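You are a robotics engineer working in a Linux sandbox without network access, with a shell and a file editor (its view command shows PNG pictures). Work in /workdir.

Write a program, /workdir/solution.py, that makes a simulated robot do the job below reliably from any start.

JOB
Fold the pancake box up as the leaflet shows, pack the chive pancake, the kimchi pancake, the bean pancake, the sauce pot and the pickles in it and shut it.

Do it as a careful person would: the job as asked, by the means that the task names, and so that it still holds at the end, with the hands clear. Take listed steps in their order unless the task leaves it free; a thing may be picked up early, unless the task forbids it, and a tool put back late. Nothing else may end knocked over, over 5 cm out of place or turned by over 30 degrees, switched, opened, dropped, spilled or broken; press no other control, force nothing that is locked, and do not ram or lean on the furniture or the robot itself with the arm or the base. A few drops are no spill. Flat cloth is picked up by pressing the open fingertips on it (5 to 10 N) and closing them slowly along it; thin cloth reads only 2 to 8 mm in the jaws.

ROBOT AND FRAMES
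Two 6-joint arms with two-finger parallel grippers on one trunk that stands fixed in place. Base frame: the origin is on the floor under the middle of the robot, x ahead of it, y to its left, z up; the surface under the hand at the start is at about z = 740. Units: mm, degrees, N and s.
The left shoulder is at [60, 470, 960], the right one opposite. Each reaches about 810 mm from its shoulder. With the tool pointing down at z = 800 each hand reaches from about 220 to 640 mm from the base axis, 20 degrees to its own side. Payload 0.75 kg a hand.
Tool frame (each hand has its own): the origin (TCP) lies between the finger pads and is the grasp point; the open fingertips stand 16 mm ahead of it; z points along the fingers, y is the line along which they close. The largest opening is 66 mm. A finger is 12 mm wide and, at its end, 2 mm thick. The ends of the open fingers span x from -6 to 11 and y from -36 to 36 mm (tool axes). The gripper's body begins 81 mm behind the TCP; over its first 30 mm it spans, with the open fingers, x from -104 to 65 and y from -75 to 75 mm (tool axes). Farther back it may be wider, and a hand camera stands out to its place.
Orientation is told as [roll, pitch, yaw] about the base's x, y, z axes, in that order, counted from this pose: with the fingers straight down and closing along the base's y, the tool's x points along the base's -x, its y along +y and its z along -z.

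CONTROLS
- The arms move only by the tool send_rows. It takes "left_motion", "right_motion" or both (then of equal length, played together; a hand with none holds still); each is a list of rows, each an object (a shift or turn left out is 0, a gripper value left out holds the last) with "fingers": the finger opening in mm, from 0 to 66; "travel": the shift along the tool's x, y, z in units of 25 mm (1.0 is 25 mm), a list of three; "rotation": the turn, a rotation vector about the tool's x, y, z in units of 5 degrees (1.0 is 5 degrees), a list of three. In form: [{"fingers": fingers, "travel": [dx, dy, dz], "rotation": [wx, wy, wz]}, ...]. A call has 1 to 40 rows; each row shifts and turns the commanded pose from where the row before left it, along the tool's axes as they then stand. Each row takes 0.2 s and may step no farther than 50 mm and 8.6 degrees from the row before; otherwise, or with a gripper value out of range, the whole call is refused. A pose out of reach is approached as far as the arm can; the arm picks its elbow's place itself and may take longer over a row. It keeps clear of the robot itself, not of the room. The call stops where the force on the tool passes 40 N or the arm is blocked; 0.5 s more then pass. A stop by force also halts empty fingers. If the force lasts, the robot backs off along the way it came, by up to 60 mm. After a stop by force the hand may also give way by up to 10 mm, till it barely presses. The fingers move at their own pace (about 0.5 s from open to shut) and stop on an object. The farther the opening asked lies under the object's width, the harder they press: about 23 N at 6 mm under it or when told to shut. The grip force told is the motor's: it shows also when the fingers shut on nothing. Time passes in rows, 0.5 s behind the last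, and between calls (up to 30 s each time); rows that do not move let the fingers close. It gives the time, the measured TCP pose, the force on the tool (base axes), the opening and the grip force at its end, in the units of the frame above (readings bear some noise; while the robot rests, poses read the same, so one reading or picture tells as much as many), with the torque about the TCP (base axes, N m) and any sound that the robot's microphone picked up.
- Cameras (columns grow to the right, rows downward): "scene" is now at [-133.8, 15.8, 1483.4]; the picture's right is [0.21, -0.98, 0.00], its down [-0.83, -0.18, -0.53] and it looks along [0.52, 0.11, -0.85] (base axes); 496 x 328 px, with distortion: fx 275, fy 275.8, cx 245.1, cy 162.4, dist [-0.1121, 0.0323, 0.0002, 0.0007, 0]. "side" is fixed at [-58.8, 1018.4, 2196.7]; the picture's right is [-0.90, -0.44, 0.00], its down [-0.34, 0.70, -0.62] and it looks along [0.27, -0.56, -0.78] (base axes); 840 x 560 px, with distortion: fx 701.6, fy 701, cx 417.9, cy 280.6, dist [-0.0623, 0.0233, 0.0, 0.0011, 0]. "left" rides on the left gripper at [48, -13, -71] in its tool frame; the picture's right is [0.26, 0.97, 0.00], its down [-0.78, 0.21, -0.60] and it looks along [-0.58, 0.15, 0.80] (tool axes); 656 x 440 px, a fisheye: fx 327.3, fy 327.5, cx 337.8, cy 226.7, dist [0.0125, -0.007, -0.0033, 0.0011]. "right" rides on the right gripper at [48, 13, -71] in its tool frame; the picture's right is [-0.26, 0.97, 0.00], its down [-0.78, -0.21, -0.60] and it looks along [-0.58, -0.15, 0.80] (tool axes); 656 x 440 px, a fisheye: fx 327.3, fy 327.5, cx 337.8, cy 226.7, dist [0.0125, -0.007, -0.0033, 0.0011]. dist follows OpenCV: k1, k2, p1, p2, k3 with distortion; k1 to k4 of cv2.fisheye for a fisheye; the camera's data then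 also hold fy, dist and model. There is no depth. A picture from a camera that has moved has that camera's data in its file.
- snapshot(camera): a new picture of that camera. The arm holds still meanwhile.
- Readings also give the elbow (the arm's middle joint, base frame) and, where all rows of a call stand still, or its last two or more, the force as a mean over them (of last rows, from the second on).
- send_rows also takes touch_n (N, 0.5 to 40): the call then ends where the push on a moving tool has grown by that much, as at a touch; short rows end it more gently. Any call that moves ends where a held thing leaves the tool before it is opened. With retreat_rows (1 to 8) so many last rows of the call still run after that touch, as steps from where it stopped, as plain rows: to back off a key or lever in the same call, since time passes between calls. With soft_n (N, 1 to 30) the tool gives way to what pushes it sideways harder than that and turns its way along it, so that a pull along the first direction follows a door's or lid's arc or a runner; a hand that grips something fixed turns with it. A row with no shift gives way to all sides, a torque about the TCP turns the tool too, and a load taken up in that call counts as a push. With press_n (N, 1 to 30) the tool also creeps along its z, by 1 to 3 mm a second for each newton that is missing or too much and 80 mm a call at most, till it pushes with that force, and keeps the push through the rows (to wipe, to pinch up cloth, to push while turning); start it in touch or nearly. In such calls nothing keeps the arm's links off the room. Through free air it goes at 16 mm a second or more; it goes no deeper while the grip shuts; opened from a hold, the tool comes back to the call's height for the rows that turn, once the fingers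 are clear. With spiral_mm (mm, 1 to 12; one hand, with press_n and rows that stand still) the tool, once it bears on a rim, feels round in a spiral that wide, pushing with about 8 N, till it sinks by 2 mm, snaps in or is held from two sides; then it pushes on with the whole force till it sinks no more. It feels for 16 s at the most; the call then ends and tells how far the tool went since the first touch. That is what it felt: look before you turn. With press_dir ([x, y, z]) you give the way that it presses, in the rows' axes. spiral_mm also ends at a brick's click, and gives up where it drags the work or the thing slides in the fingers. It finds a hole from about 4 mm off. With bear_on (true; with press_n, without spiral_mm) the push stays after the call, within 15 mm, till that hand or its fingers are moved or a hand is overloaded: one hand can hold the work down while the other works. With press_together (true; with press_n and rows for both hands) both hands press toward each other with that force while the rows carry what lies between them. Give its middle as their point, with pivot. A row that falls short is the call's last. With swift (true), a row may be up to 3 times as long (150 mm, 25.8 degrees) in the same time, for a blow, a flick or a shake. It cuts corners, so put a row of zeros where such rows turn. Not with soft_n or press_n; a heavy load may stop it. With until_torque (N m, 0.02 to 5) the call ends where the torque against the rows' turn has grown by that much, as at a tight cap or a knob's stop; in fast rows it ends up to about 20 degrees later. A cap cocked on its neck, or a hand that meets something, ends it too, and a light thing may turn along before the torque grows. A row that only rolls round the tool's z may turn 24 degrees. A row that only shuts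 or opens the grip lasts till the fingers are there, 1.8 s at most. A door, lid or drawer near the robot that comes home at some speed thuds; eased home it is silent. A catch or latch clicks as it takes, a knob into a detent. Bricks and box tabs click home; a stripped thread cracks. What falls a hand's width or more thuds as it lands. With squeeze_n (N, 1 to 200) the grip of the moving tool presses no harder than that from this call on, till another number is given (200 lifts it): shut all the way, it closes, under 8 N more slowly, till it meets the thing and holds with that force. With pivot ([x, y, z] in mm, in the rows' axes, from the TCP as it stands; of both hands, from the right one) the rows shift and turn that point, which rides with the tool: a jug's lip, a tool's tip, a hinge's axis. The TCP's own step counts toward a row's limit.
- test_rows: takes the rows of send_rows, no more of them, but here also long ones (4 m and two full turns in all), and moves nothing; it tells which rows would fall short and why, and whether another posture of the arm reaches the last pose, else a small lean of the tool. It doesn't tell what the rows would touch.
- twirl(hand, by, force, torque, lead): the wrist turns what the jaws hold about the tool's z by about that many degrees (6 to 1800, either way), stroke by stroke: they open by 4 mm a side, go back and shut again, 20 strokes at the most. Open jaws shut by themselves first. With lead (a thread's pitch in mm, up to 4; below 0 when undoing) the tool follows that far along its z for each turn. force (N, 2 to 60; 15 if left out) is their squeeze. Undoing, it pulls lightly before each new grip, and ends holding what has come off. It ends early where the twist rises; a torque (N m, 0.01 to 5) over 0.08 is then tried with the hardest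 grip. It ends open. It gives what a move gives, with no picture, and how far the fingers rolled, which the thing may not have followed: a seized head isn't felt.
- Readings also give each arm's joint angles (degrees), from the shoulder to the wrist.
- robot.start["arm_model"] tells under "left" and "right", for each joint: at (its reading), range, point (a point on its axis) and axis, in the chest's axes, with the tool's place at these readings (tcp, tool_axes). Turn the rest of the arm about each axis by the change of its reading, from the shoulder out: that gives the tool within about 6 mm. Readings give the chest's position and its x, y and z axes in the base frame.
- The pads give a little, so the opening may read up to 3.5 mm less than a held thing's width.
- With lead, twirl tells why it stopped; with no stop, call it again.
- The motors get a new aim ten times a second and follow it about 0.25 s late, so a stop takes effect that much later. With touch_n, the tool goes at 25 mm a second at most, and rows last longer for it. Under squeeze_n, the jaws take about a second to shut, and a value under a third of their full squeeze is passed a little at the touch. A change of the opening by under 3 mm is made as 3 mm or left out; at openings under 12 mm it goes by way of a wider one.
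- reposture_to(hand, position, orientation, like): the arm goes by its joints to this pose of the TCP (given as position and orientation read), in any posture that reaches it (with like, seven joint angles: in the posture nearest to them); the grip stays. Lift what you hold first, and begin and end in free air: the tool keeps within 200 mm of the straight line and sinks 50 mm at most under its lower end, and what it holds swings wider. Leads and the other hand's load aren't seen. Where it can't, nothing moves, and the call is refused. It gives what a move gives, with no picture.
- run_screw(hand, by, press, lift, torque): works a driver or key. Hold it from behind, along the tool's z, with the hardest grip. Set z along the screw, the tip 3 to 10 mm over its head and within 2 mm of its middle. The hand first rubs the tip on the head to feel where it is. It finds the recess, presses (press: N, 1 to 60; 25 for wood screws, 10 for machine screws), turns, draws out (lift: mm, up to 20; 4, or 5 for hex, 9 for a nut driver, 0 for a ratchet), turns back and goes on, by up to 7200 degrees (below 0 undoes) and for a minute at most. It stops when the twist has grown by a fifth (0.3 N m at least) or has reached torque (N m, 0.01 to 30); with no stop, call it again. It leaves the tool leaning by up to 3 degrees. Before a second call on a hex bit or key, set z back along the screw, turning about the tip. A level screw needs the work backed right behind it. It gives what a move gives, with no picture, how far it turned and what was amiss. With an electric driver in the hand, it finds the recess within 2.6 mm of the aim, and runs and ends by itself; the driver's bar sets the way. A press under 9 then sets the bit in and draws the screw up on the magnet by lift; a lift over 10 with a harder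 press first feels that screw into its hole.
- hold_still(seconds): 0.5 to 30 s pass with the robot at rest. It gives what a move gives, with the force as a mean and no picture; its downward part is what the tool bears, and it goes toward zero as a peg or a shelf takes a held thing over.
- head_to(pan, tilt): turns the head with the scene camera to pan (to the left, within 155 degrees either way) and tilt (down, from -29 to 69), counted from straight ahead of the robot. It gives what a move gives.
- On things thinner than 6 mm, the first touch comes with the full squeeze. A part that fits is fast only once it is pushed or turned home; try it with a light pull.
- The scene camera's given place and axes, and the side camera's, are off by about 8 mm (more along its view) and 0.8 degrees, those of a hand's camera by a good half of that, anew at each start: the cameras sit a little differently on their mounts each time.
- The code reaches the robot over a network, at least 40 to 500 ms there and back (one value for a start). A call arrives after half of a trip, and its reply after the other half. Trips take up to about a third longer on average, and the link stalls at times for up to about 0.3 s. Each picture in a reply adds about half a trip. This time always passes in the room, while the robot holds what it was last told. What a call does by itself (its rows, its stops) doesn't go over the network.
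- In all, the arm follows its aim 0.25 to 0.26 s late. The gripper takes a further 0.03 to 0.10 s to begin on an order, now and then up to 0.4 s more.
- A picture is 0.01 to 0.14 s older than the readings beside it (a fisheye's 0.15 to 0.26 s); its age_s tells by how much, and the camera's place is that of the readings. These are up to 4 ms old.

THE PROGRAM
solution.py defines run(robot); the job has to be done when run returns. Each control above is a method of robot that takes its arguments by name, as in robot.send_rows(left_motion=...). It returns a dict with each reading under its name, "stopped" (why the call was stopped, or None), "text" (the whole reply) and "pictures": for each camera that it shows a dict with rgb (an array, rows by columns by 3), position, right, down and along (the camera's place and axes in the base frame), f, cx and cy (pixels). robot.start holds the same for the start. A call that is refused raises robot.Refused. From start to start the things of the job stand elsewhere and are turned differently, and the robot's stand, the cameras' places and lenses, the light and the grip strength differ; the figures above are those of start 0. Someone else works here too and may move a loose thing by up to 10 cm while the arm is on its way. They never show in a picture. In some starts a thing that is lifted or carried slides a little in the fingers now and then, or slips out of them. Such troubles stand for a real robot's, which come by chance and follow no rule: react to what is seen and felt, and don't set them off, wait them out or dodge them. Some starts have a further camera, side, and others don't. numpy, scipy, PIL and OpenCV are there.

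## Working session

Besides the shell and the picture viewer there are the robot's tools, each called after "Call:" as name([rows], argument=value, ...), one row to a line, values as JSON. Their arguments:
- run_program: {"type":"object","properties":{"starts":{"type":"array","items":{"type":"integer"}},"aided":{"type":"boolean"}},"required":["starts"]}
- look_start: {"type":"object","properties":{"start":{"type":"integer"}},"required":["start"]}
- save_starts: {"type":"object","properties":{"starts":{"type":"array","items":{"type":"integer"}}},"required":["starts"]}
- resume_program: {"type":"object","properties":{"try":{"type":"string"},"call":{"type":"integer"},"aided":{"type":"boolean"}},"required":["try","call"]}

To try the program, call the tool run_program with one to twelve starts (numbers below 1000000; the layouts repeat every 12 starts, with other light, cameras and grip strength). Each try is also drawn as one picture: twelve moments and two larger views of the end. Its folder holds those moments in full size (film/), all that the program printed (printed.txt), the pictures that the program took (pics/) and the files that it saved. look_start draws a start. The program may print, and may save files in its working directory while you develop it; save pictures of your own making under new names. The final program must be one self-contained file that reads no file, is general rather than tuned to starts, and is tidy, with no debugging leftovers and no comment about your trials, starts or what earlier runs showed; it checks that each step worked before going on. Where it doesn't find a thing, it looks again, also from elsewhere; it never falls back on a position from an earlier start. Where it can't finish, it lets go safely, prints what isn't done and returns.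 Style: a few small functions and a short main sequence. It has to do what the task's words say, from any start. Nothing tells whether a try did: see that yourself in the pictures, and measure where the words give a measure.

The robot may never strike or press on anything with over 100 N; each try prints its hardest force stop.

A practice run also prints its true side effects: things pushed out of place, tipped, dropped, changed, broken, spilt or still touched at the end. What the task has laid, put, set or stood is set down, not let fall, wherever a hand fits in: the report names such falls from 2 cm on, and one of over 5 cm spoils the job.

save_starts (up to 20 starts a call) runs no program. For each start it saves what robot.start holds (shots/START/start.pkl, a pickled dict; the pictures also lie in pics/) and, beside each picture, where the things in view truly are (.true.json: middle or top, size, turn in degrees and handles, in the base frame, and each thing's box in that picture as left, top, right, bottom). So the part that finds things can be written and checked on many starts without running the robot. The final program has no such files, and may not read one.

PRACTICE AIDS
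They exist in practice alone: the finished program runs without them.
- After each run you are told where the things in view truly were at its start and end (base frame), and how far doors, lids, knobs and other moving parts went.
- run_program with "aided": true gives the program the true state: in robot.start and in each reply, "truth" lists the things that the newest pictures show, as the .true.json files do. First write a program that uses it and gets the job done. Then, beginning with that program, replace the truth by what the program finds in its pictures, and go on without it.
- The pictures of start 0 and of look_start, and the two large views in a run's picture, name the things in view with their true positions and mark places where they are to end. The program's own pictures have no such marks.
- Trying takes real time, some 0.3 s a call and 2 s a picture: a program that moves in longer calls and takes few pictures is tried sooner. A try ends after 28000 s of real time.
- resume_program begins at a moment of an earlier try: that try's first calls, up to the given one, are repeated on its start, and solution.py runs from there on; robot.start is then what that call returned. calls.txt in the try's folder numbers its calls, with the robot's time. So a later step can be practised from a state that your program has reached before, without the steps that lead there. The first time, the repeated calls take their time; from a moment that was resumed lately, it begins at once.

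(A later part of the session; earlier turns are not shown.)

View /workdir/w/a.png

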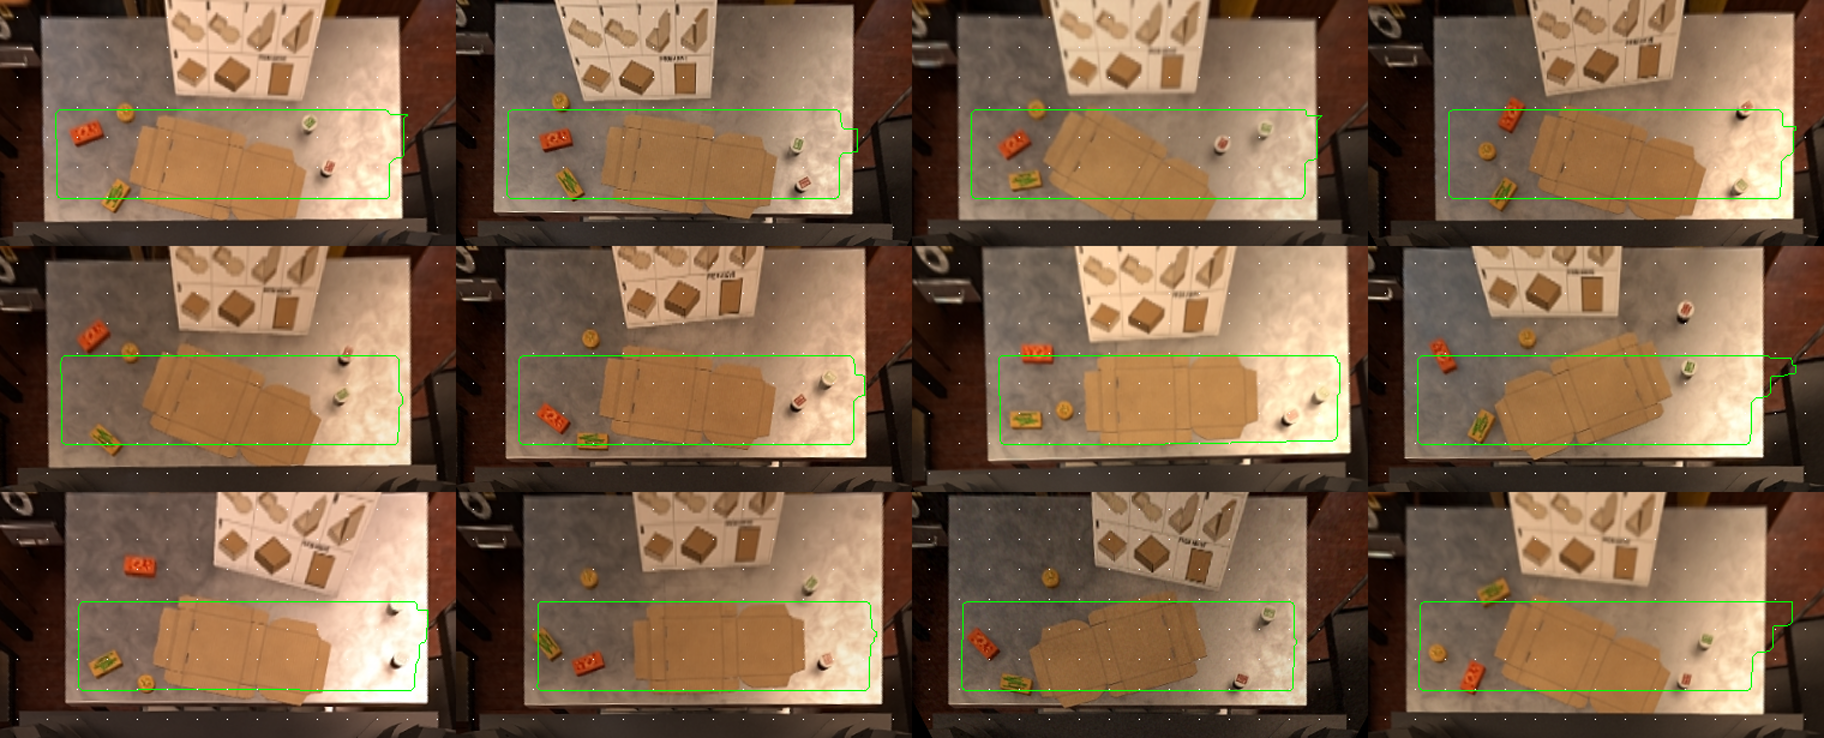

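```bash
cd /workdir/w; wc -l *.py; cat core.py rig.py
```

```text
   132 base.py
    55 box.py
    36 cam.py
   158 core.py
    28 d1.py
   104 dev.py
    11 ds.py
    18 e1.py
    19 e2.py
    14 e3.py
    23 e4.py
    22 e5.py
    23 e6.py
    30 e7.py
    27 e8.py
    36 e9.py
    88 eyes.py
    25 fing.py
    55 fit0.py
    57 fit1.py
    50 fit2.py
    22 fit3.py
    36 fit4.py
   370 fold.py
    18 lay.py
     8 lg.py
    16 lib0.py
    36 mk.py
   240 pack.py
    19 prof.py
   208 rig.py
   174 rig_old.py
    70 room.py
    62 s1.py
   347 s2.py
   347 s2_closing_ok.py
    28 scan.py
   243 see.py
    12 steps.py
    48 t1.py
    14 t2.py
    34 t3.py
    16 t4.py
    22 t5.py
     8 t6.py
    20 t7.py
    38 tune.py
    13 v.py
  3480 total
import re
import cv2
import numpy as np
from dataclasses import dataclass, replace
from scipy.spatial import cKDTree
from scipy.spatial.transform import Rotation

# ---------------------------------------------------------------- geometry

X, Y, Z = np.eye(3)
DOWN = np.diag([-1.0, 1.0, -1.0])
TABLE = 740.0


def rot(axis, degrees):
    """Rotation matrix about a unit axis."""
    return cv2.Rodrigues(np.radians(degrees) * np.asarray(axis, float))[0]


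def unit(v):
    return np.asarray(v) / (np.linalg.norm(v, axis=-1, keepdims=True) + 1e-12)


def capped(v, most):
    return v * min(1, most / (np.linalg.norm(v) + 1e-12))


def turn_between(a, b):
    """Rotation vector, in degrees and in the axes a, that takes a to b."""
    return Rotation.from_matrix(a.T @ b).as_rotvec(degrees=True)


def sin(degrees):
    return np.sin(np.radians(degrees))


def cos(degrees):
    return np.cos(np.radians(degrees))


def atan(y, x):
    return np.degrees(np.arctan2(y, x))


def acos(x):
    return np.degrees(np.arccos(np.clip(x, -1, 1)))


# ---------------------------------------------------------------- arms

UPPER, FORE, HAND, CRANK = 305.9, 300.0, 199.7, 11.3
TIP = np.array([4.1, 0.0, 16.4])
GIVE = np.array([0.6, 0.216, 0.25, 1.5, 0.6, 2.0])  # degrees a joint yields per N m
EASY = np.array([0, 0, 0, 0, 40, 0])


class Arm:
    """One arm: its kinematics, and commands that allow for friction, sag and load."""

    def __init__(self, name, reply):
        self.name = name
        self.shoulder = np.array([60.0, 470.0 if name == "left" else -470.0, 960.0])
        self.signs = np.array([-1, 1, 1, -1, 1, -1]) if name == "left" else np.ones(6)
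        self.offsets, self.mount = np.zeros(6), np.zeros(6)
        self.drag = np.array([[.05, .55, .4, .15, .1, .1], [0] * 6, [0, -.1, -.13, -.8, -.5, 0]]).T.copy()
        spread = np.array([[.1, .3, .3, .1, .1, .1], [0, .04, .04, 0, 0, 0], [0, .04, .04, .4, .3, 0]]).T
        self.doubt = np.array([np.diag(s ** 2) for s in spread])
        self.read(reply)
        self.rebase()

    def read(self, reply):
        angles = reply[self.name + "_orientation"]
        self.reading = (np.array(reply[self.name + "_position"], float),
                        Rotation.from_euler("xyz", angles, degrees=True).as_matrix() @ DOWN)
        self.joints = np.delete(reply[self.name + "_joint angles"], 2) * self.signs
        self.force = np.array(reply[self.name + "_force"], float)
        self.opening = reply[self.name + "_opening"]

    def rebase(self):
        """Take the measured pose as the commanded one, as the robot does after a stop."""
        self.command, self.unsure = self.reading, True
        self.aim = self.joints + self.offsets
        self.heading, self.trim = np.zeros(6), np.zeros(6)
        self.push = np.zeros(3)
        self.gap = self.opening

    def forward(self, q):
        """Fingertip midpoint and tool axes at the joint angles q."""
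        waist = rot(Z, q[0])
        upper, fore = waist @ rot(Y, q[1] + CRANK), waist @ rot(Y, q[1] + q[2])
        axes = fore @ rot(Z, q[3]) @ rot(Y, q[4]) @ rot(Z, q[5])
        return self.shoulder + UPPER * upper[:, 2] + FORE * fore[:, 2] + axes @ (TIP + HAND * Z), axes

    def wrist(self, tip, axes):
        return tip - axes @ (TIP + HAND * Z) - self.shoulder

    def inverse(self, tip, axes, like):
        """The joint angles nearest to `like` that give this pose."""
        wrist = self.wrist(tip, axes)
        span = np.clip(np.linalg.norm(wrist), 50, UPPER + FORE - 1)
        waist, slope = atan(wrist[1], wrist[0]), acos(unit(wrist)[2])
        upper = slope - acos((UPPER ** 2 + span ** 2 - FORE ** 2) / (2 * UPPER * span))
        fore = slope + acos((FORE ** 2 + span ** 2 - UPPER ** 2) / (2 * FORE * span))
        m = (rot(Z, waist) @ rot(Y, fore)).T @ axes
        roll, pitch, spin = atan(m[1, 2], m[0, 2]), acos(m[2, 2]), atan(m[2, 1], -m[2, 0])
        arm = [waist, upper - CRANK, fore - upper + CRANK]
        flipped = [roll - np.copysign(180, roll), -pitch, spin - np.copysign(180, spin)]
        return min(np.array([arm + [roll, pitch, spin], arm + flipped]), key=lambda q: abs(q - like).sum())

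    def jacobian(self, q):
        """Fingertip travel in mm per degree of each joint."""
        tip = self.forward(q)[0]
        return np.array([self.forward(q + step)[0] - tip for step in 0.01 * np.eye(6)]).T * 100

    def compliance(self):
        """Fingertip travel in mm per newton."""
        jacobian = self.jacobian(self.aim)
        return jacobian * GIVE @ jacobian.T * 0.0573

    def where(self):
        """True fingertip midpoint and tool axes; the pose reading is finer than the joints' readings."""
        (tip, axes), (read_tip, read_axes) = self.forward(self.joints + self.offsets), self.forward(self.joints)
        tcp, fine_axes = self.reading
        return tip + tcp + fine_axes @ TIP - read_tip, axes @ read_axes.T @ fine_axes

    def drag_terms(self):
        """Per joint: the way it moves, that times its load, and its load from gravity."""
        q = self.aim
        fore = rot(Y, q[1] + q[2])
        rolled = fore @ rot(Z, q[3])
        hand = 0.71 * np.cross(Z, rolled @ rot(Y, q[4]) @ Z)
        elbow = 3.75 * sin(q[1] + q[2]) + hand[1]
        load = np.array([0, elbow + 6.45 * sin(q[1] + CRANK), elbow, hand @ fore[:, 2], hand @ rolled[:, 1], 0])
        return np.c_[self.heading, self.heading * abs(load), load]

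    def row(self, q, gap, push):
        """The row that brings the joints to q while the fingertips exert `push`."""
        self.heading = np.clip(self.heading + (q - self.aim) / 0.15, -1, 1)
        self.aim, self.gap, self.push = q, gap, push
        lead = (self.drag_terms() * self.drag).sum(1) + GIVE * (push @ self.jacobian(q)) * 0.0573
        tip, axes = self.forward(q - self.offsets + self.trim + lead)
        old_tcp, old_axes = self.command
        shift, turn = capped(tip - axes @ TIP - old_tcp, 48), capped(turn_between(old_axes, axes), 8.3)
        self.command = (old_tcp + shift, old_axes @ rot(turn, 1))
        return {"travel": (shift @ old_axes / 25).tolist(), "rotation": (turn / 5).tolist(),
                "fingers": float(np.clip(gap, 0, 66))}

    def learn(self):
        """Refine friction and sag from where a move through free air came to rest."""
        if self.unsure:
            return
        tcp, axes = self.command
        lag = self.inverse(tcp + axes @ TIP, axes, self.joints) - self.joints
        for j, terms in enumerate(self.drag_terms()):
            if abs(terms[0]) > 0.99:
                gain = self.doubt[j] @ terms / (terms @ self.doubt[j] @ terms + 0.15 ** 2)
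                self.drag[j] += gain * np.clip(lag[j] - terms @ self.drag[j], -0.6, 0.6)
                self.doubt[j] -= np.outer(gain, terms @ self.doubt[j])


# ---------------------------------------------------------------- motion in the box's frame

@dataclass
class Pose:
    """Fingertip midpoint, tool axes, opening and the force to exert, in the box's frame."""
    at: np.ndarray
    axes: np.ndarray
    gap: float
    push: np.ndarray

    def moved(self, shift, **changes):
        return replace(self, at=self.at + shift, **changes)

    def pushing(self, push):
        return replace(self, push=np.array(push, float))

    def backed(self, distance):
        return self.moved(-distance * self.axes[:, 2])

    def above(self, height):
        return self.moved(max(0, height - self.at[2]) * Z, push=np.zeros(3))


def pose(at, axes, gap=0, finger=None, push=(0, 0, 0)):
    """A pose with the fingertips' midpoint at `at`, or with the fingertip on the side `finger` there."""
    side = 0 if finger is None else np.sign(axes[:, 1] @ finger)
    return Pose(np.array(at, float) - side * gap / 2 * axes[:, 1], axes, gap, np.array(push, float))


def upright(yaw):
    """Tool axes with the fingers down and the back of the hand facing `yaw`."""
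    return rot(Z, yaw) @ DOWN


def lean(toward, degrees):
    """The rotation that tips the wrist toward a level direction."""
    return rot(unit(np.cross(Z, toward)), degrees)


class Frame:
    """The box's frame: x away from the robot, y toward the lid, z up; a mirror image if the lid lies right."""

    def __init__(self, origin, toward_lid):
        self.origin = np.array([origin[0], origin[1], TABLE])
        y = unit([toward_lid[0], toward_lid[1], 0])
        self.sense = np.sign(y[1])
        self.axes = np.c_[self.sense * np.cross(y, Z), y, Z]

    def moved(self, by):
        """Shifted along the robot's x and y, and turned."""
        return Frame(self.origin[:2] + by[:2], rot(Z, by[2]) @ self.axes[:, 1])

    def world(self, points):
        return np.asarray(points) @ self.axes.T + self.origin

    def local(self, points):
        return (points - self.origin) @ self.axes

    def world_pose(self, p):
        return self.world(p.at), self.axes @ p.axes * [1, self.sense, 1]

    def local_pose(self, tip, axes, gap, push):
        return Pose(self.local(tip), self.axes.T @ axes * [1, self.sense, 1], gap, push @ self.axes)


class Rig:
    """Both arms, moved by poses in the box's frame."""

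    def __init__(self, robot):
        self.robot = robot
        self.arms = [Arm(name, robot.start) for name in ("left", "right")]
        self.frame = Frame([400, 0], Y)
        self.head_mount = np.zeros(6)
        self.angles, self.foods, self.table = {}, {}, None

    @property
    def back(self):
        """The arm on the lid's side."""
        return self.arms[int(self.frame.sense < 0)]

    @property
    def front(self):
        return self.other(self.back)

    def other(self, arm):
        return self.arms[arm is self.arms[0]]

    def side(self, arm):
        return 1 if arm is self.back else -1

    def tilted(self, arm, ahead, aside, yaw):
        """Tool axes that lean away from the robot and toward the arm's own side, and are turned inward."""
        return lean(X, ahead) @ lean(self.side(arm) * Y, aside) @ upright(-self.side(arm) * yaw)

    def call(self, control, **arguments):
        reply = getattr(self.robot, control)(**arguments)
        if "left_position" in reply:
            for arm in self.arms:
                arm.read(reply)
        return reply

    def at(self, tip, axes, gap):
        """A pose that is given in the robot's frame."""
        return self.frame.local_pose(np.array(tip, float), axes, gap, 0 * Z)

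    def aimed(self, arm):
        return self.frame.local_pose(*arm.forward(arm.aim), arm.gap, arm.push)

    def reached(self, arm):
        return self.frame.local_pose(*arm.where(), arm.opening, arm.push)

    def line(self, arm, poses, step):
        """Joint targets, a row each, along straight lines through the poses."""
        q, a, targets = arm.aim, self.aimed(arm), []
        for b in poses:
            turn = turn_between(a.axes, b.axes)
            rows = max(np.linalg.norm(b.at - a.at) / step, np.linalg.norm(turn) / min(step, 6),
                       np.linalg.norm(b.push - a.push) / 3)
            for s in np.linspace(0, 1, int(rows) + 2)[1:]:
                p = Pose(a.at + s * (b.at - a.at), a.axes @ rot(turn, s), 0, 0)
                q = arm.inverse(*self.frame.world_pose(p), q)
                targets.append((q, a.gap + s * (b.gap - a.gap), self.frame.axes @ (a.push + s * (b.push - a.push))))
            a = b
        return targets

    def swing(self, arm, goal, step=35):
        """Joint targets that turn the wrist's joints evenly while the fingertips go straight."""
        tip, axes = self.frame.world_pose(goal)
        first, last = arm.aim, arm.inverse(tip, axes, EASY)
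        start = arm.forward(first)[0]
        rows = max(np.linalg.norm(tip - start), 4 * abs(last - first).sum()) / step
        targets = []
        for s in np.linspace(0, 1, int(rows) + 2)[1:]:
            q = first + s * (last - first)
            for _ in range(4):
                jacobian = arm.jacobian(q)[:, :3]
                miss = start + s * (tip - start) - arm.forward(q)[0]
                q[:3] += np.linalg.solve(jacobian.T @ jacobian + 3 * np.eye(3), jacobian.T @ miss)
            targets.append((q, goal.gap, np.zeros(3)))
        return targets

    def play(self, plans, wait=1, carrying=False, **options):
        """Send joint targets; an arm without any keeps its own. Tells whether they ran to the end."""
        plans = {arm: plans.get(arm, [(arm.aim, arm.gap, arm.push)]) for arm in self.arms}
        done, count = 0, max(map(len, plans.values())) + wait
        while done < count:
            batch = range(done, min(done + 40, count))
            rows = {arm.name + "_motion": [arm.row(*plan[min(i, len(plan) - 1)]) for i in batch]
                    for arm, plan in plans.items()}
            stop = self.call("send_rows", **rows, **options)["stopped"]
            if not stop:
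                done += 40
            elif "left the tool" in stop and not carrying:
                done += max(1, int(re.findall(r"\d+", stop + " 1")[0]))
                for arm in self.arms:
                    arm.command, arm.unsure = arm.reading, True
            else:
                for arm in self.arms:
                    arm.rebase()
                return False
        for arm in self.arms:
            arm.aim = arm.inverse(*arm.forward(arm.aim), arm.joints)
        return True

    def go(self, arm, *poses, step=20, **options):
        return self.play({arm: self.line(arm, poses, step)}, **options)

    def reposture(self, arm, tcp, axes, like):
        """Command a pose outright, so that the commanded pose is known again."""
        angles = Rotation.from_matrix(axes @ DOWN).as_euler("xyz", degrees=True)
        self.call("reposture_to", hand=arm.name, position=list(map(float, tcp)), orientation=angles.tolist(),
                  like=np.insert(like * arm.signs, 2, 0).tolist())
        arm.command, arm.unsure = (np.array(tcp, float), axes), False

    def travel(self, goals, height=110):
        """Take one or both arms up, across and down to poses in free air."""
        def leg(plans):
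            if plans:
                self.play(plans)
                for moved in plans:
                    moved.learn()
        here = {arm: self.aimed(arm) for arm in goals}
        leg({arm: self.line(arm, [p.above(0), p.above(height)], 25) for arm, p in here.items() if p.at[2] < height - 1})
        for arm in goals:
            arm.trim[:] = 0
            if arm.unsure:
                self.reposture(arm, *arm.command, arm.joints)
        leg({arm: self.swing(arm, p.above(height)) for arm, p in goals.items()})
        leg({arm: self.line(arm, [p], 20) for arm, p in goals.items() if p.at[2] < height - 1})

    def settle(self, arm, within=1.0):
        """Take out what is left of the position error, in free air."""
        goal = arm.aim
        for _ in range(3):
            if np.linalg.norm(arm.where()[0] - arm.forward(goal)[0]) < within:
                break
            arm.aim = arm.joints + arm.offsets
            miss = goal - arm.aim
            miss[3:] = 0
            arm.aim = goal - miss
            arm.trim += np.where(miss * arm.heading > 0, miss, 0) * (abs(arm.heading) > 0.99)
            self.play({arm: [(goal, arm.gap, arm.push)]})

    def approach(self, arm, goal, height=110):
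        self.travel({arm: goal}, height)
        self.settle(arm)
```

```bash
cd /workdir/w; cat box.py see.py eyes.py
```

```text
# ---------------------------------------------------------------- the box

def both_halves(half):
    return half + [(-x, y) for x, y in half[::-1]]


def blank():
    """Each panel's parent, the way it runs from its crease, the crease's place that way, and its outline."""
    panels = {
        "base": (None, X, 0, both_halves([(101.5, -96.5), (101.5, 96.5)])),
        "front": ("base", -Y, 96.5, both_halves([(101.5, -96.5), (101.5, -144.7)])),
        "top": ("front", -Y, 144.7, both_halves([(99, -144.7), (98.5, -151.2)])),
        "inner": ("top", -Y, 151.2, both_halves([(98.5, -151.2), (95.5, -197)])),
        "back": ("base", Y, 96.5, both_halves([(101.5, 96.5), (101.5, 144.7)])),
        "lid": ("back", Y, 144.7, both_halves([(97, 144.7), (97, 328)])),
        "flap": ("lid", Y, 328, both_halves([(92.4, 328), (80.5, 368)]))}
    for s, end in ((1, "far "), (-1, "near ")):
        for name, parent, way, crease, outline in (
                ("side", "base", s * X, 101.5, [(101.5, -93.3), (149.7, -93.3), (149.7, 93.3), (101.5, 93.3)]),
                ("front ear", end + "side", -Y, 93.3,
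                 [(103.5, -93.3), (103.5, -152.4), (137.7, -152.4), (147.7, -131.5), (147.7, -93.3)]),
                ("back ear", end + "side", Y, 93.3,
                 [(103.5, 93.3), (103.5, 149), (137.7, 149), (147.7, 129), (147.7, 93.3)]),
                ("tab", "inner", -Y, 197, [(36, -197), (38, -200), (72, -200), (74, -197)]),
                ("wing", "lid", s * X, 97, [(97, 149), (105, 153), (115.2, 159.8), (125.2, 172.8),
                                            (137, 194.5), (137, 305.5), (97, 321.5)])):
            panels[end + name] = (parent, way, crease, [(s * x, y) for x, y in outline])
    return panels


PANELS = blank()


def folded(name, points, angles):
    """Where points of a panel of the flat blank lie when the creases stand at these angles."""
    while name:
        parent, way, crease, _ = PANELS[name]
        hinge = crease * way + 1.5 * Z
        points, name = (points - hinge) @ rot(np.cross(way, Z), angles.get(name, 0)).T + hinge, parent
    return points


def rim(name, step=6):
    """Points round a panel of the flat blank."""
    corners = np.array([(x, y, 1.5) for x, y in PANELS[name][3]])
    return np.vstack([np.linspace(a, b, int(np.linalg.norm(b - a) / step) + 1, endpoint=False)
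                      for a, b in zip(corners, np.roll(corners, -1, 0))])


def walls(angles, without=()):
    """Points on the edges of all panels that stand up."""
    points = np.vstack([folded(name, rim(name), angles) for name in PANELS if name not in without])
    return np.vstack([points[points[:, 2] > 12], -99 * Z])


# ---------------------------------------------------------------- pictures

@dataclass
class View:
    """A picture with its camera's place and axes."""
    picture: dict
    origin: np.ndarray
    axes: np.ndarray

    def moved(self, by):
        """Shifted along and turned about its own axes."""
        return View(self.picture, self.origin + self.axes @ by[:3], self.axes @ rot(by[3:], 1))

    def pixels(self, points):
        p, k = self.picture, self.picture["dist"]
        x, y, z = np.moveaxis((points - self.origin) @ self.axes, -1, 0)
        radius = np.hypot(x, y) + 1e-9
        angle = np.arctan2(radius, z)
        if p["model"] == "fisheye":
            spread = angle * np.polyval([*k[::-1], 1], np.minimum(angle, 1.5) ** 2)
        else:
            slope = np.tan(np.minimum(angle, 1.2))
            spread = slope * np.polyval([k[4], k[1], k[0], 1], slope ** 2)
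        return np.stack([p["cx"] + p["f"] * spread * x / radius, p["cy"] + p["fy"] * spread * y / radius], -1)

    def colours(self, pixels):
        """The colours at a grid of pixels; black outside the picture."""
        return cv2.remap(self.picture["rgb"].astype(np.float32), pixels.astype(np.float32), None, cv2.INTER_LINEAR)

    def across(self, edges):
        """Where edge points show, and which way is outward there."""
        at, along, out = (self.pixels(edges[:, 0] + 0.1 * way) for way in (0, edges[:, 1], edges[:, 2]))
        normals = unit(along - at)[:, ::-1] * [1, -1]
        return at, normals * np.sign(((out - at) * normals).sum(1))[:, None]


def view_of(picture):
    axes = Rotation.from_matrix(np.c_[picture["right"], picture["down"], picture["along"]]).as_matrix()
    return View(picture, np.array(picture["position"], float), axes)


def brown_ends(inside, drop, outside):
    """How sharply brown, yellow or orange gives way to the grey of the table, whatever shadow lies on it."""
    tint = outside[..., 0] / (outside[..., 2] + 1)
    plain = (inside[..., 0] > 1.22 * tint * inside[..., 2]) & (inside[..., 0] > 50) & (outside[..., 2] > 40) & (tint < 1.7)
    return plain * (drop[..., 0] - tint * drop[..., 2]) / (inside[..., 0] + 1)


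def black_ends(inside, drop, outside):
    """How sharply a black finger gives way to something light."""
    return (inside[..., 0] < 70) * (outside[..., 0] > 85) * drop[..., 0] / -200


@dataclass
class Shape:
    """Edge points (each a place, a way along and a way out), and the convex solids (normals, levels) they bound."""
    edges: np.ndarray
    solids: list
    contrast: object = brown_ends

    def placed(self, origin, axes):
        return Shape(self.edges @ axes.T + np.outer(X, origin),
                     [(normals @ axes.T, levels + normals @ axes.T @ origin) for normals, levels in self.solids],
                     self.contrast)

    def within(self, frame):
        return self.placed(frame.origin, frame.axes)

    def depth(self, origin, rays):
        """How far each ray gets before it meets the shape."""
        depth = np.full(len(rays), np.inf)
        for normals, levels in self.solids:
            rates = rays @ normals.T + 1e-12
            meets = (levels - normals @ origin) / rates
            enters, leaves = np.where(rates < 0, meets, 0).max(1), np.where(rates > 0, meets, np.inf).min(1)
            depth = np.where(enters < leaves, np.minimum(depth, enters), depth)
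        return depth

    def outline(self, view):
        """Which edge points lie on the outline in this view."""
        rays = unit(self.edges[:, 0] - view.origin)
        aside = unit(np.cross(rays, self.edges[:, 1]))
        aside *= np.sign((aside * self.edges[:, 2]).sum(1))[:, None] / view.picture["f"]
        return np.flatnonzero(np.all([np.isinf(self.depth(view.origin, rays + k * aside)) for k in (0.05, 3, 7)], 0))


def joined(shapes):
    return Shape(np.vstack([s.edges for s in shapes]), [solid for s in shapes for solid in s.solids])


def plate(outline, low, high):
    """A convex outline given thickness."""
    corners = np.c_[outline, np.zeros(len(outline))]
    edges, normals, levels = [], [Z, -Z], [high, -low]
    for a, b in zip(corners, np.roll(corners, -1, 0)):
        out = unit(np.cross(b - a, Z))
        out *= np.sign(out @ (a - corners.mean(0)))
        normals.append(out)
        levels.append(out @ a)
        for at in np.linspace(a, b, 2 * int(np.linalg.norm(b - a) / 7) + 1)[1::2]:
            edges += [(at + high * Z, unit(b - a), out + Z), (at + low * Z, unit(b - a), out - Z)]
    return Shape(np.array(edges), [(np.array(normals), np.array(levels))])


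PLATES = {name: plate(panel[3], 0, 3) for name, panel in PANELS.items()}


def card(angles, names=PANELS):
    """Panels of the box, in its frame, with the creases at these angles."""
    shapes = []
    for name in names:
        origin, *ends = folded(name, np.array([0 * Z, X, Y, Z]), angles)
        shapes.append(PLATES[name].placed(origin, (ends - origin).T))
    return joined(shapes)


def finger_edges(gap):
    """The fingers' edges as their own camera sees them, in the tool's frame."""
    lines = (((-0.97, -0.08, 16.38), (-21.3, 5.2, -44), -X), ((-0.97, -0.08, 16.38), (11.5, -0.08, 16.38), Z),
             ((9.27, 0.32, 16.38), (21.6, 25.9, -44), (1, 0.3, 0.3)))
    edges = np.array([(a + s * (b - a) + gap / 2 * Y, unit(b - a), out)
                      for a, b, out in np.array(lines) for s in np.linspace(0.1, 0.72, 10)])
    return Shape(np.vstack([edges, edges * [1, -1, 1]]), [], black_ends)


def sight(view, shape, reach):
    """Which of a shape's edge points are found within `reach` pixels, where, and the edges' normals there."""
    chosen = shape.outline(view)
    at, normals = view.across(shape.edges[chosen])
    steps = np.arange(-reach - 5, reach + 5.1, 0.5)
    spots = at[:, None] + steps[:, None] * normals[:, None]
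    colours = np.mean([view.colours(spots + k * normals[:, None, ::-1] * [1, -1]) for k in range(-2, 3)], 0)
    score = shape.contrast(colours[:, :-20], colours[:, 8:-12] - colours[:, 12:-8], colours[:, 20:])
    peak = score[:, 1:-1].argmax(1)
    before, top, after = (score[np.arange(len(peak)), peak + k] for k in range(3))
    offset = steps[peak + 11] + 0.25 * (after - before) / np.maximum(2 * top - before - after, 1e-6)
    good = (top > 0.05) & (top >= np.maximum(before, after)) & (np.minimum(before, after) > 0)
    return chosen[good], (at + offset[:, None] * normals)[good], normals[good]


def fit(scene, spreads, reaches):
    """The values for which the (view, shape) pairs of scene(values) agree best, their doubts, and how many
    edge points agree in each pair."""
    spreads = np.array(spreads, float)
    values = 0 * spreads
    for reach in reaches:
        found = [sight(view, shape, reach) for view, shape in scene(values)]

        def misses(values):
            return [((view.pixels(shape.edges[chosen, 0]) - at) * normals).sum(1)
                    for (view, shape), (chosen, at, normals) in zip(scene(values), found)]
        miss = np.concatenate(misses(values))
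        slopes = np.array([np.concatenate(misses(values + step)) - miss for step in np.diag(spreads) / 100]) * 100
        change = 0 * spreads
        for scale in np.geomspace(reach, reach / 6, 12):
            weights = 0.03 * scale ** 2 / (scale ** 2 + (miss + change @ slopes) ** 2) ** 2
            doubt = np.linalg.inv(slopes * weights @ slopes.T + np.eye(len(values)))
            change = -doubt @ (slopes * weights @ miss + values / spreads)
        values = values + change * spreads
    return values, spreads * np.sqrt(np.diag(doubt)), [int((abs(miss) < 1.5).sum()) for miss in misses(values)]


GRID = 4.0
PLAN = np.stack(np.meshgrid(np.arange(-100, 1000, GRID), np.arange(-760, 760, GRID), TABLE, indexing="ij"), -1)[:, :, 0]


def tints(colours):
    """How much redder than blue, and than green, colours are."""
    red, green, blue = np.moveaxis(np.log(colours + 4), -1, 0)
    return red - blue, red - green


def search(view, parts, frames):
    """Slide the box over the table from each of these frames; the frame in which it covers the most brown."""
    colours = view.colours(view.pixels(PLAN))
    warm, ruddy = tints(colours)
    lit = (colours[..., 1] > 50) & (PLAN[..., 0] > 180) & (PLAN[..., 0] < 700) & (abs(PLAN[..., 1]) < 550)
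    grey, brown = np.percentile(warm[lit], [40, 95])
    brownness = np.float32(lit * np.clip((warm - (grey + brown) / 2) / 0.1, -1, 1))
    best = -np.inf, None
    for frame in frames:
        covered = np.zeros(PLAN.shape[:2], np.float32)
        for part in parts:
            points = frame.world(part.edges[:, 0]) - view.origin
            shadow = view.origin + points * (TABLE - view.origin[2]) / points[:, 2:]
            cv2.fillConvexPoly(covered, cv2.convexHull(np.int32((shadow - PLAN[0, 0])[:, 1::-1] / GRID + 0.5)), 1)
        left, top, width, height = cv2.boundingRect(np.uint8(covered))
        scores = cv2.matchTemplate(brownness, covered[top:top + height, left:left + width], cv2.TM_CCORR)
        row, column = np.unravel_index(scores.argmax(), scores.shape)
        if (score := scores.max() / covered.sum()) > best[0]:
            best = score, Frame(frame.origin + GRID * np.array([row - top, column - left, 0]), frame.axes[:, 1])
    return best


HUES = {"grey": (0.38, 0.17), "brown": (0.88, 0.35), "yellow": (1.42, 0.44), "red": (1.6, 0.95), "green": (0.72, -0.13)}


@dataclass(frozen=True)
class Food:
    """A thing to pack: its size, and the hues and size of the patch that it shows from above."""
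    name: str
    length: float
    width: float
    height: float
    hues: tuple
    patch: tuple


FOODS = [Food("chive pancake", 100, 50, 17, ("yellow", "green"), (98, 48)),
         Food("kimchi pancake", 100, 50, 17, ("red",), (98, 48)),
         Food("bean pancake", 56, 56, 17, ("yellow",), (53, 53)),
         Food("sauce pot", 51, 51, 25, ("red",), (34, 26)),
         Food("pickles", 51, 51, 25, ("green",), (34, 26))]
TABLE_TOP = np.stack(np.meshgrid(np.arange(190, 850.0), np.arange(-720, 720.0), TABLE), -1)[:, :, 0]


def showing(view, hues, darkest=40):
    """The view with its picture turned into 1 where it has one of these hues, and 0 elsewhere."""
    colours = cv2.GaussianBlur(view.picture["rgb"].astype(np.float32), (0, 0), 0.7)
    warm, ruddy = tints(colours)
    nearest = np.argmin([(warm - a) ** 2 + (ruddy - b) ** 2 for a, b in HUES.values()], 0)
    marks = np.isin(list(HUES), hues)[nearest] & (colours.max(-1) > darkest)
    return View({**view.picture, "rgb": marks}, view.origin, view.axes)


def spot(view, food, floor=0):
    """Where a food lies: its middle, the yaw of its length, and the mm by which its size is off; or None."""
    top, marked = view.pixels(TABLE_TOP + (floor + food.height) * Z), showing(view, food.hues)
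    patch = marked.colours(top) > 0.5
    if food.patch[0] > food.length - 10:
        patch &= marked.colours(view.pixels(TABLE_TOP + (floor + 4) * Z)) > 0.5
    patch = cv2.morphologyEx(np.uint8(patch), cv2.MORPH_CLOSE, np.ones((9, 9)))
    plain, found = showing(view, ("grey", "brown"), 65).colours(top), []
    for contour in cv2.findContours(patch, cv2.RETR_EXTERNAL, cv2.CHAIN_APPROX_NONE)[0]:
        (x, y), (a, b), yaw = cv2.minAreaRect(contour)
        off = abs(np.array([max(a, b), min(a, b)]) - food.patch)
        if (off < 0.22 * np.array(food.patch)).all() and cv2.contourArea(contour) > 0.68 * a * b:
            ring = np.int32(contour[:, 0] + 5 * unit(contour[:, 0] - (x, y)))
            if plain.take(ring @ [1, patch.shape[1]], mode="clip").mean() > 0.5:
                found.append((TABLE_TOP[0, 0] + (x, y, floor), yaw + 90 * (b > a), off.max()))
    return min(found, key=lambda place: place[2], default=None)


# ---------------------------------------------------------------- looking

class Trouble(Exception):
    """A step that cannot be done."""


def raw_view(rig, camera):
    return view_of(rig.call("snapshot", camera=camera)["pictures"][camera])


def corrected(view, arm, joints, errors):
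    """A hand's view, given the offsets of the arm's six joints and the six errors of its camera's mount."""
    (tip, axes), (read_tip, read_axes) = arm.forward(joints + errors[:6]), arm.forward(joints)
    view, turn = view.moved(errors[6:]), axes @ read_axes.T
    return View(view.picture, tip + turn @ (view.origin - read_tip), turn @ view.axes)


def hand_view(rig, arm):
    return corrected(raw_view(rig, arm.name), arm, arm.joints, np.r_[arm.offsets, arm.mount])


def head_view(rig):
    """The table as the head sees it, with both hands out of the way."""
    rig.travel({arm: rig.at(arm.shoulder * [0, 1.1, 0] + [300, 0, 1040], DOWN, 66) for arm in rig.arms}, 260)
    return raw_view(rig, "scene").moved(rig.head_mount)


def find_box(rig, view):
    """Where the box roughly lies, from the head's view."""
    parts = [card(rig.angles, [name]) for name in PANELS]
    turns = range(-40, 41, 2) if rig.angles else range(1, 360, 2)
    score, frame = search(view, parts, [rig.frame.moved([0, 0, turn]) for turn in turns])
    if score < 0.4:
        raise Trouble("the box is not to be seen")
    return frame.moved(fit(lambda by: [(view, card(rig.angles).within(frame.moved(by)))], [10, 10, 3], [6, 3, 2])[0])


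STATIONS = [(-60, 150, 90, 0, 10, 45), (-70, 120, 70, -15, 25, 0), (0, 140, 70, -10, 35, 90), (30, 200, 110, 10, 20, 120),
            (-80, 230, 140, 15, 0, 60), (-70, 130, 120, 20, 40, 20), (-40, 250, 180, 10, 45, 70), (-100, 130, 170, -10, 15, -30)]


def calibrate(rig):
    """Look at the flat box from many sides, and fit its place with the errors of the joints and cameras."""
    head = head_view(rig)
    frame, flat, shots = find_box(rig, head), card({}), []
    rig.frame = Frame([400, 0], Y)
    for x, y, z, *tilt in STATIONS:
        rig.travel({arm: pose([x, rig.side(arm) * y, z], rig.tilted(arm, *tilt), 66) for arm in rig.arms}, 0)
        for index, arm in enumerate(rig.arms):
            fingers = finger_edges(arm.opening).placed(*arm.reading)
            shots.append((index, raw_view(rig, arm.name), arm.joints, fingers))

    def scene(values):
        shape = flat.within(frame.moved(values[30:]))
        pairs = [(head.moved(values[24:30]), shape)]
        for index, view, joints, fingers in shots:
            errors = values[12 * index:12 * index + 12]
            pairs += [(corrected(view, rig.arms[index], joints, errors), shape), (view.moved(errors[6:]), fingers)]
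        return pairs
    spreads = 2 * [1, 0.5, 0.5, 2.5, 1.5, 2.5, 4, 4, 4, 0.35, 0.35, 0.35] + [8, 8, 12, 0.7, 0.7, 0.7, 20, 20, 2]
    values, _, agreeing = fit(scene, spreads, [45, 30, 20, 12, 6, 4, 4])
    rig.say(f'calibrated {sorted(agreeing[1::2])[:3]} {values[:6]} {values[12:18]}')  #DEV
    if sorted(agreeing[1::2])[2] < 50:
        return False
    for arm, errors in zip(rig.arms, (values[:12], values[12:24])):
        arm.offsets, arm.mount, arm.aim = errors[:6], errors[6:], arm.aim + errors[:6]
    rig.head_mount, rig.frame = values[24:30], frame.moved(values[30:])
    bare = showing(head, ("grey", "brown"), 75).colours(head.moved(rig.head_mount).pixels(PLAN)) * (abs(PLAN[..., 0] - 445) < 195)
    bare = cv2.morphologyEx(cv2.medianBlur(np.uint8(bare > 0.5), 7), cv2.MORPH_CLOSE, np.ones((25, 25)), borderValue=0)
    rig.table = cv2.erode(bare, np.ones((23, 23))) > 0
    return True


def watch(rig, *arms):
    """Take hands to where they overlook the box."""
    def post(arm):
        if arm is rig.back and rig.angles.get("back"):
            return pose([-60, 240, 265], rig.tilted(arm, -5, 0, 0), 66)
        return pose([-60, rig.side(arm) * 150, 150], rig.tilted(arm, -10, 15, 0), 66)
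    rig.travel({arm: post(arm) for arm in arms}, 250 if rig.back in arms and rig.angles.get("back") else 110)


def look(rig, *unsure):
    """Find the box's place anew from both hands' pictures, and the angles of the creases named."""
    views = [hand_view(rig, arm) for arm in rig.arms]
    rig.truly(views, unsure)  #DEV
```

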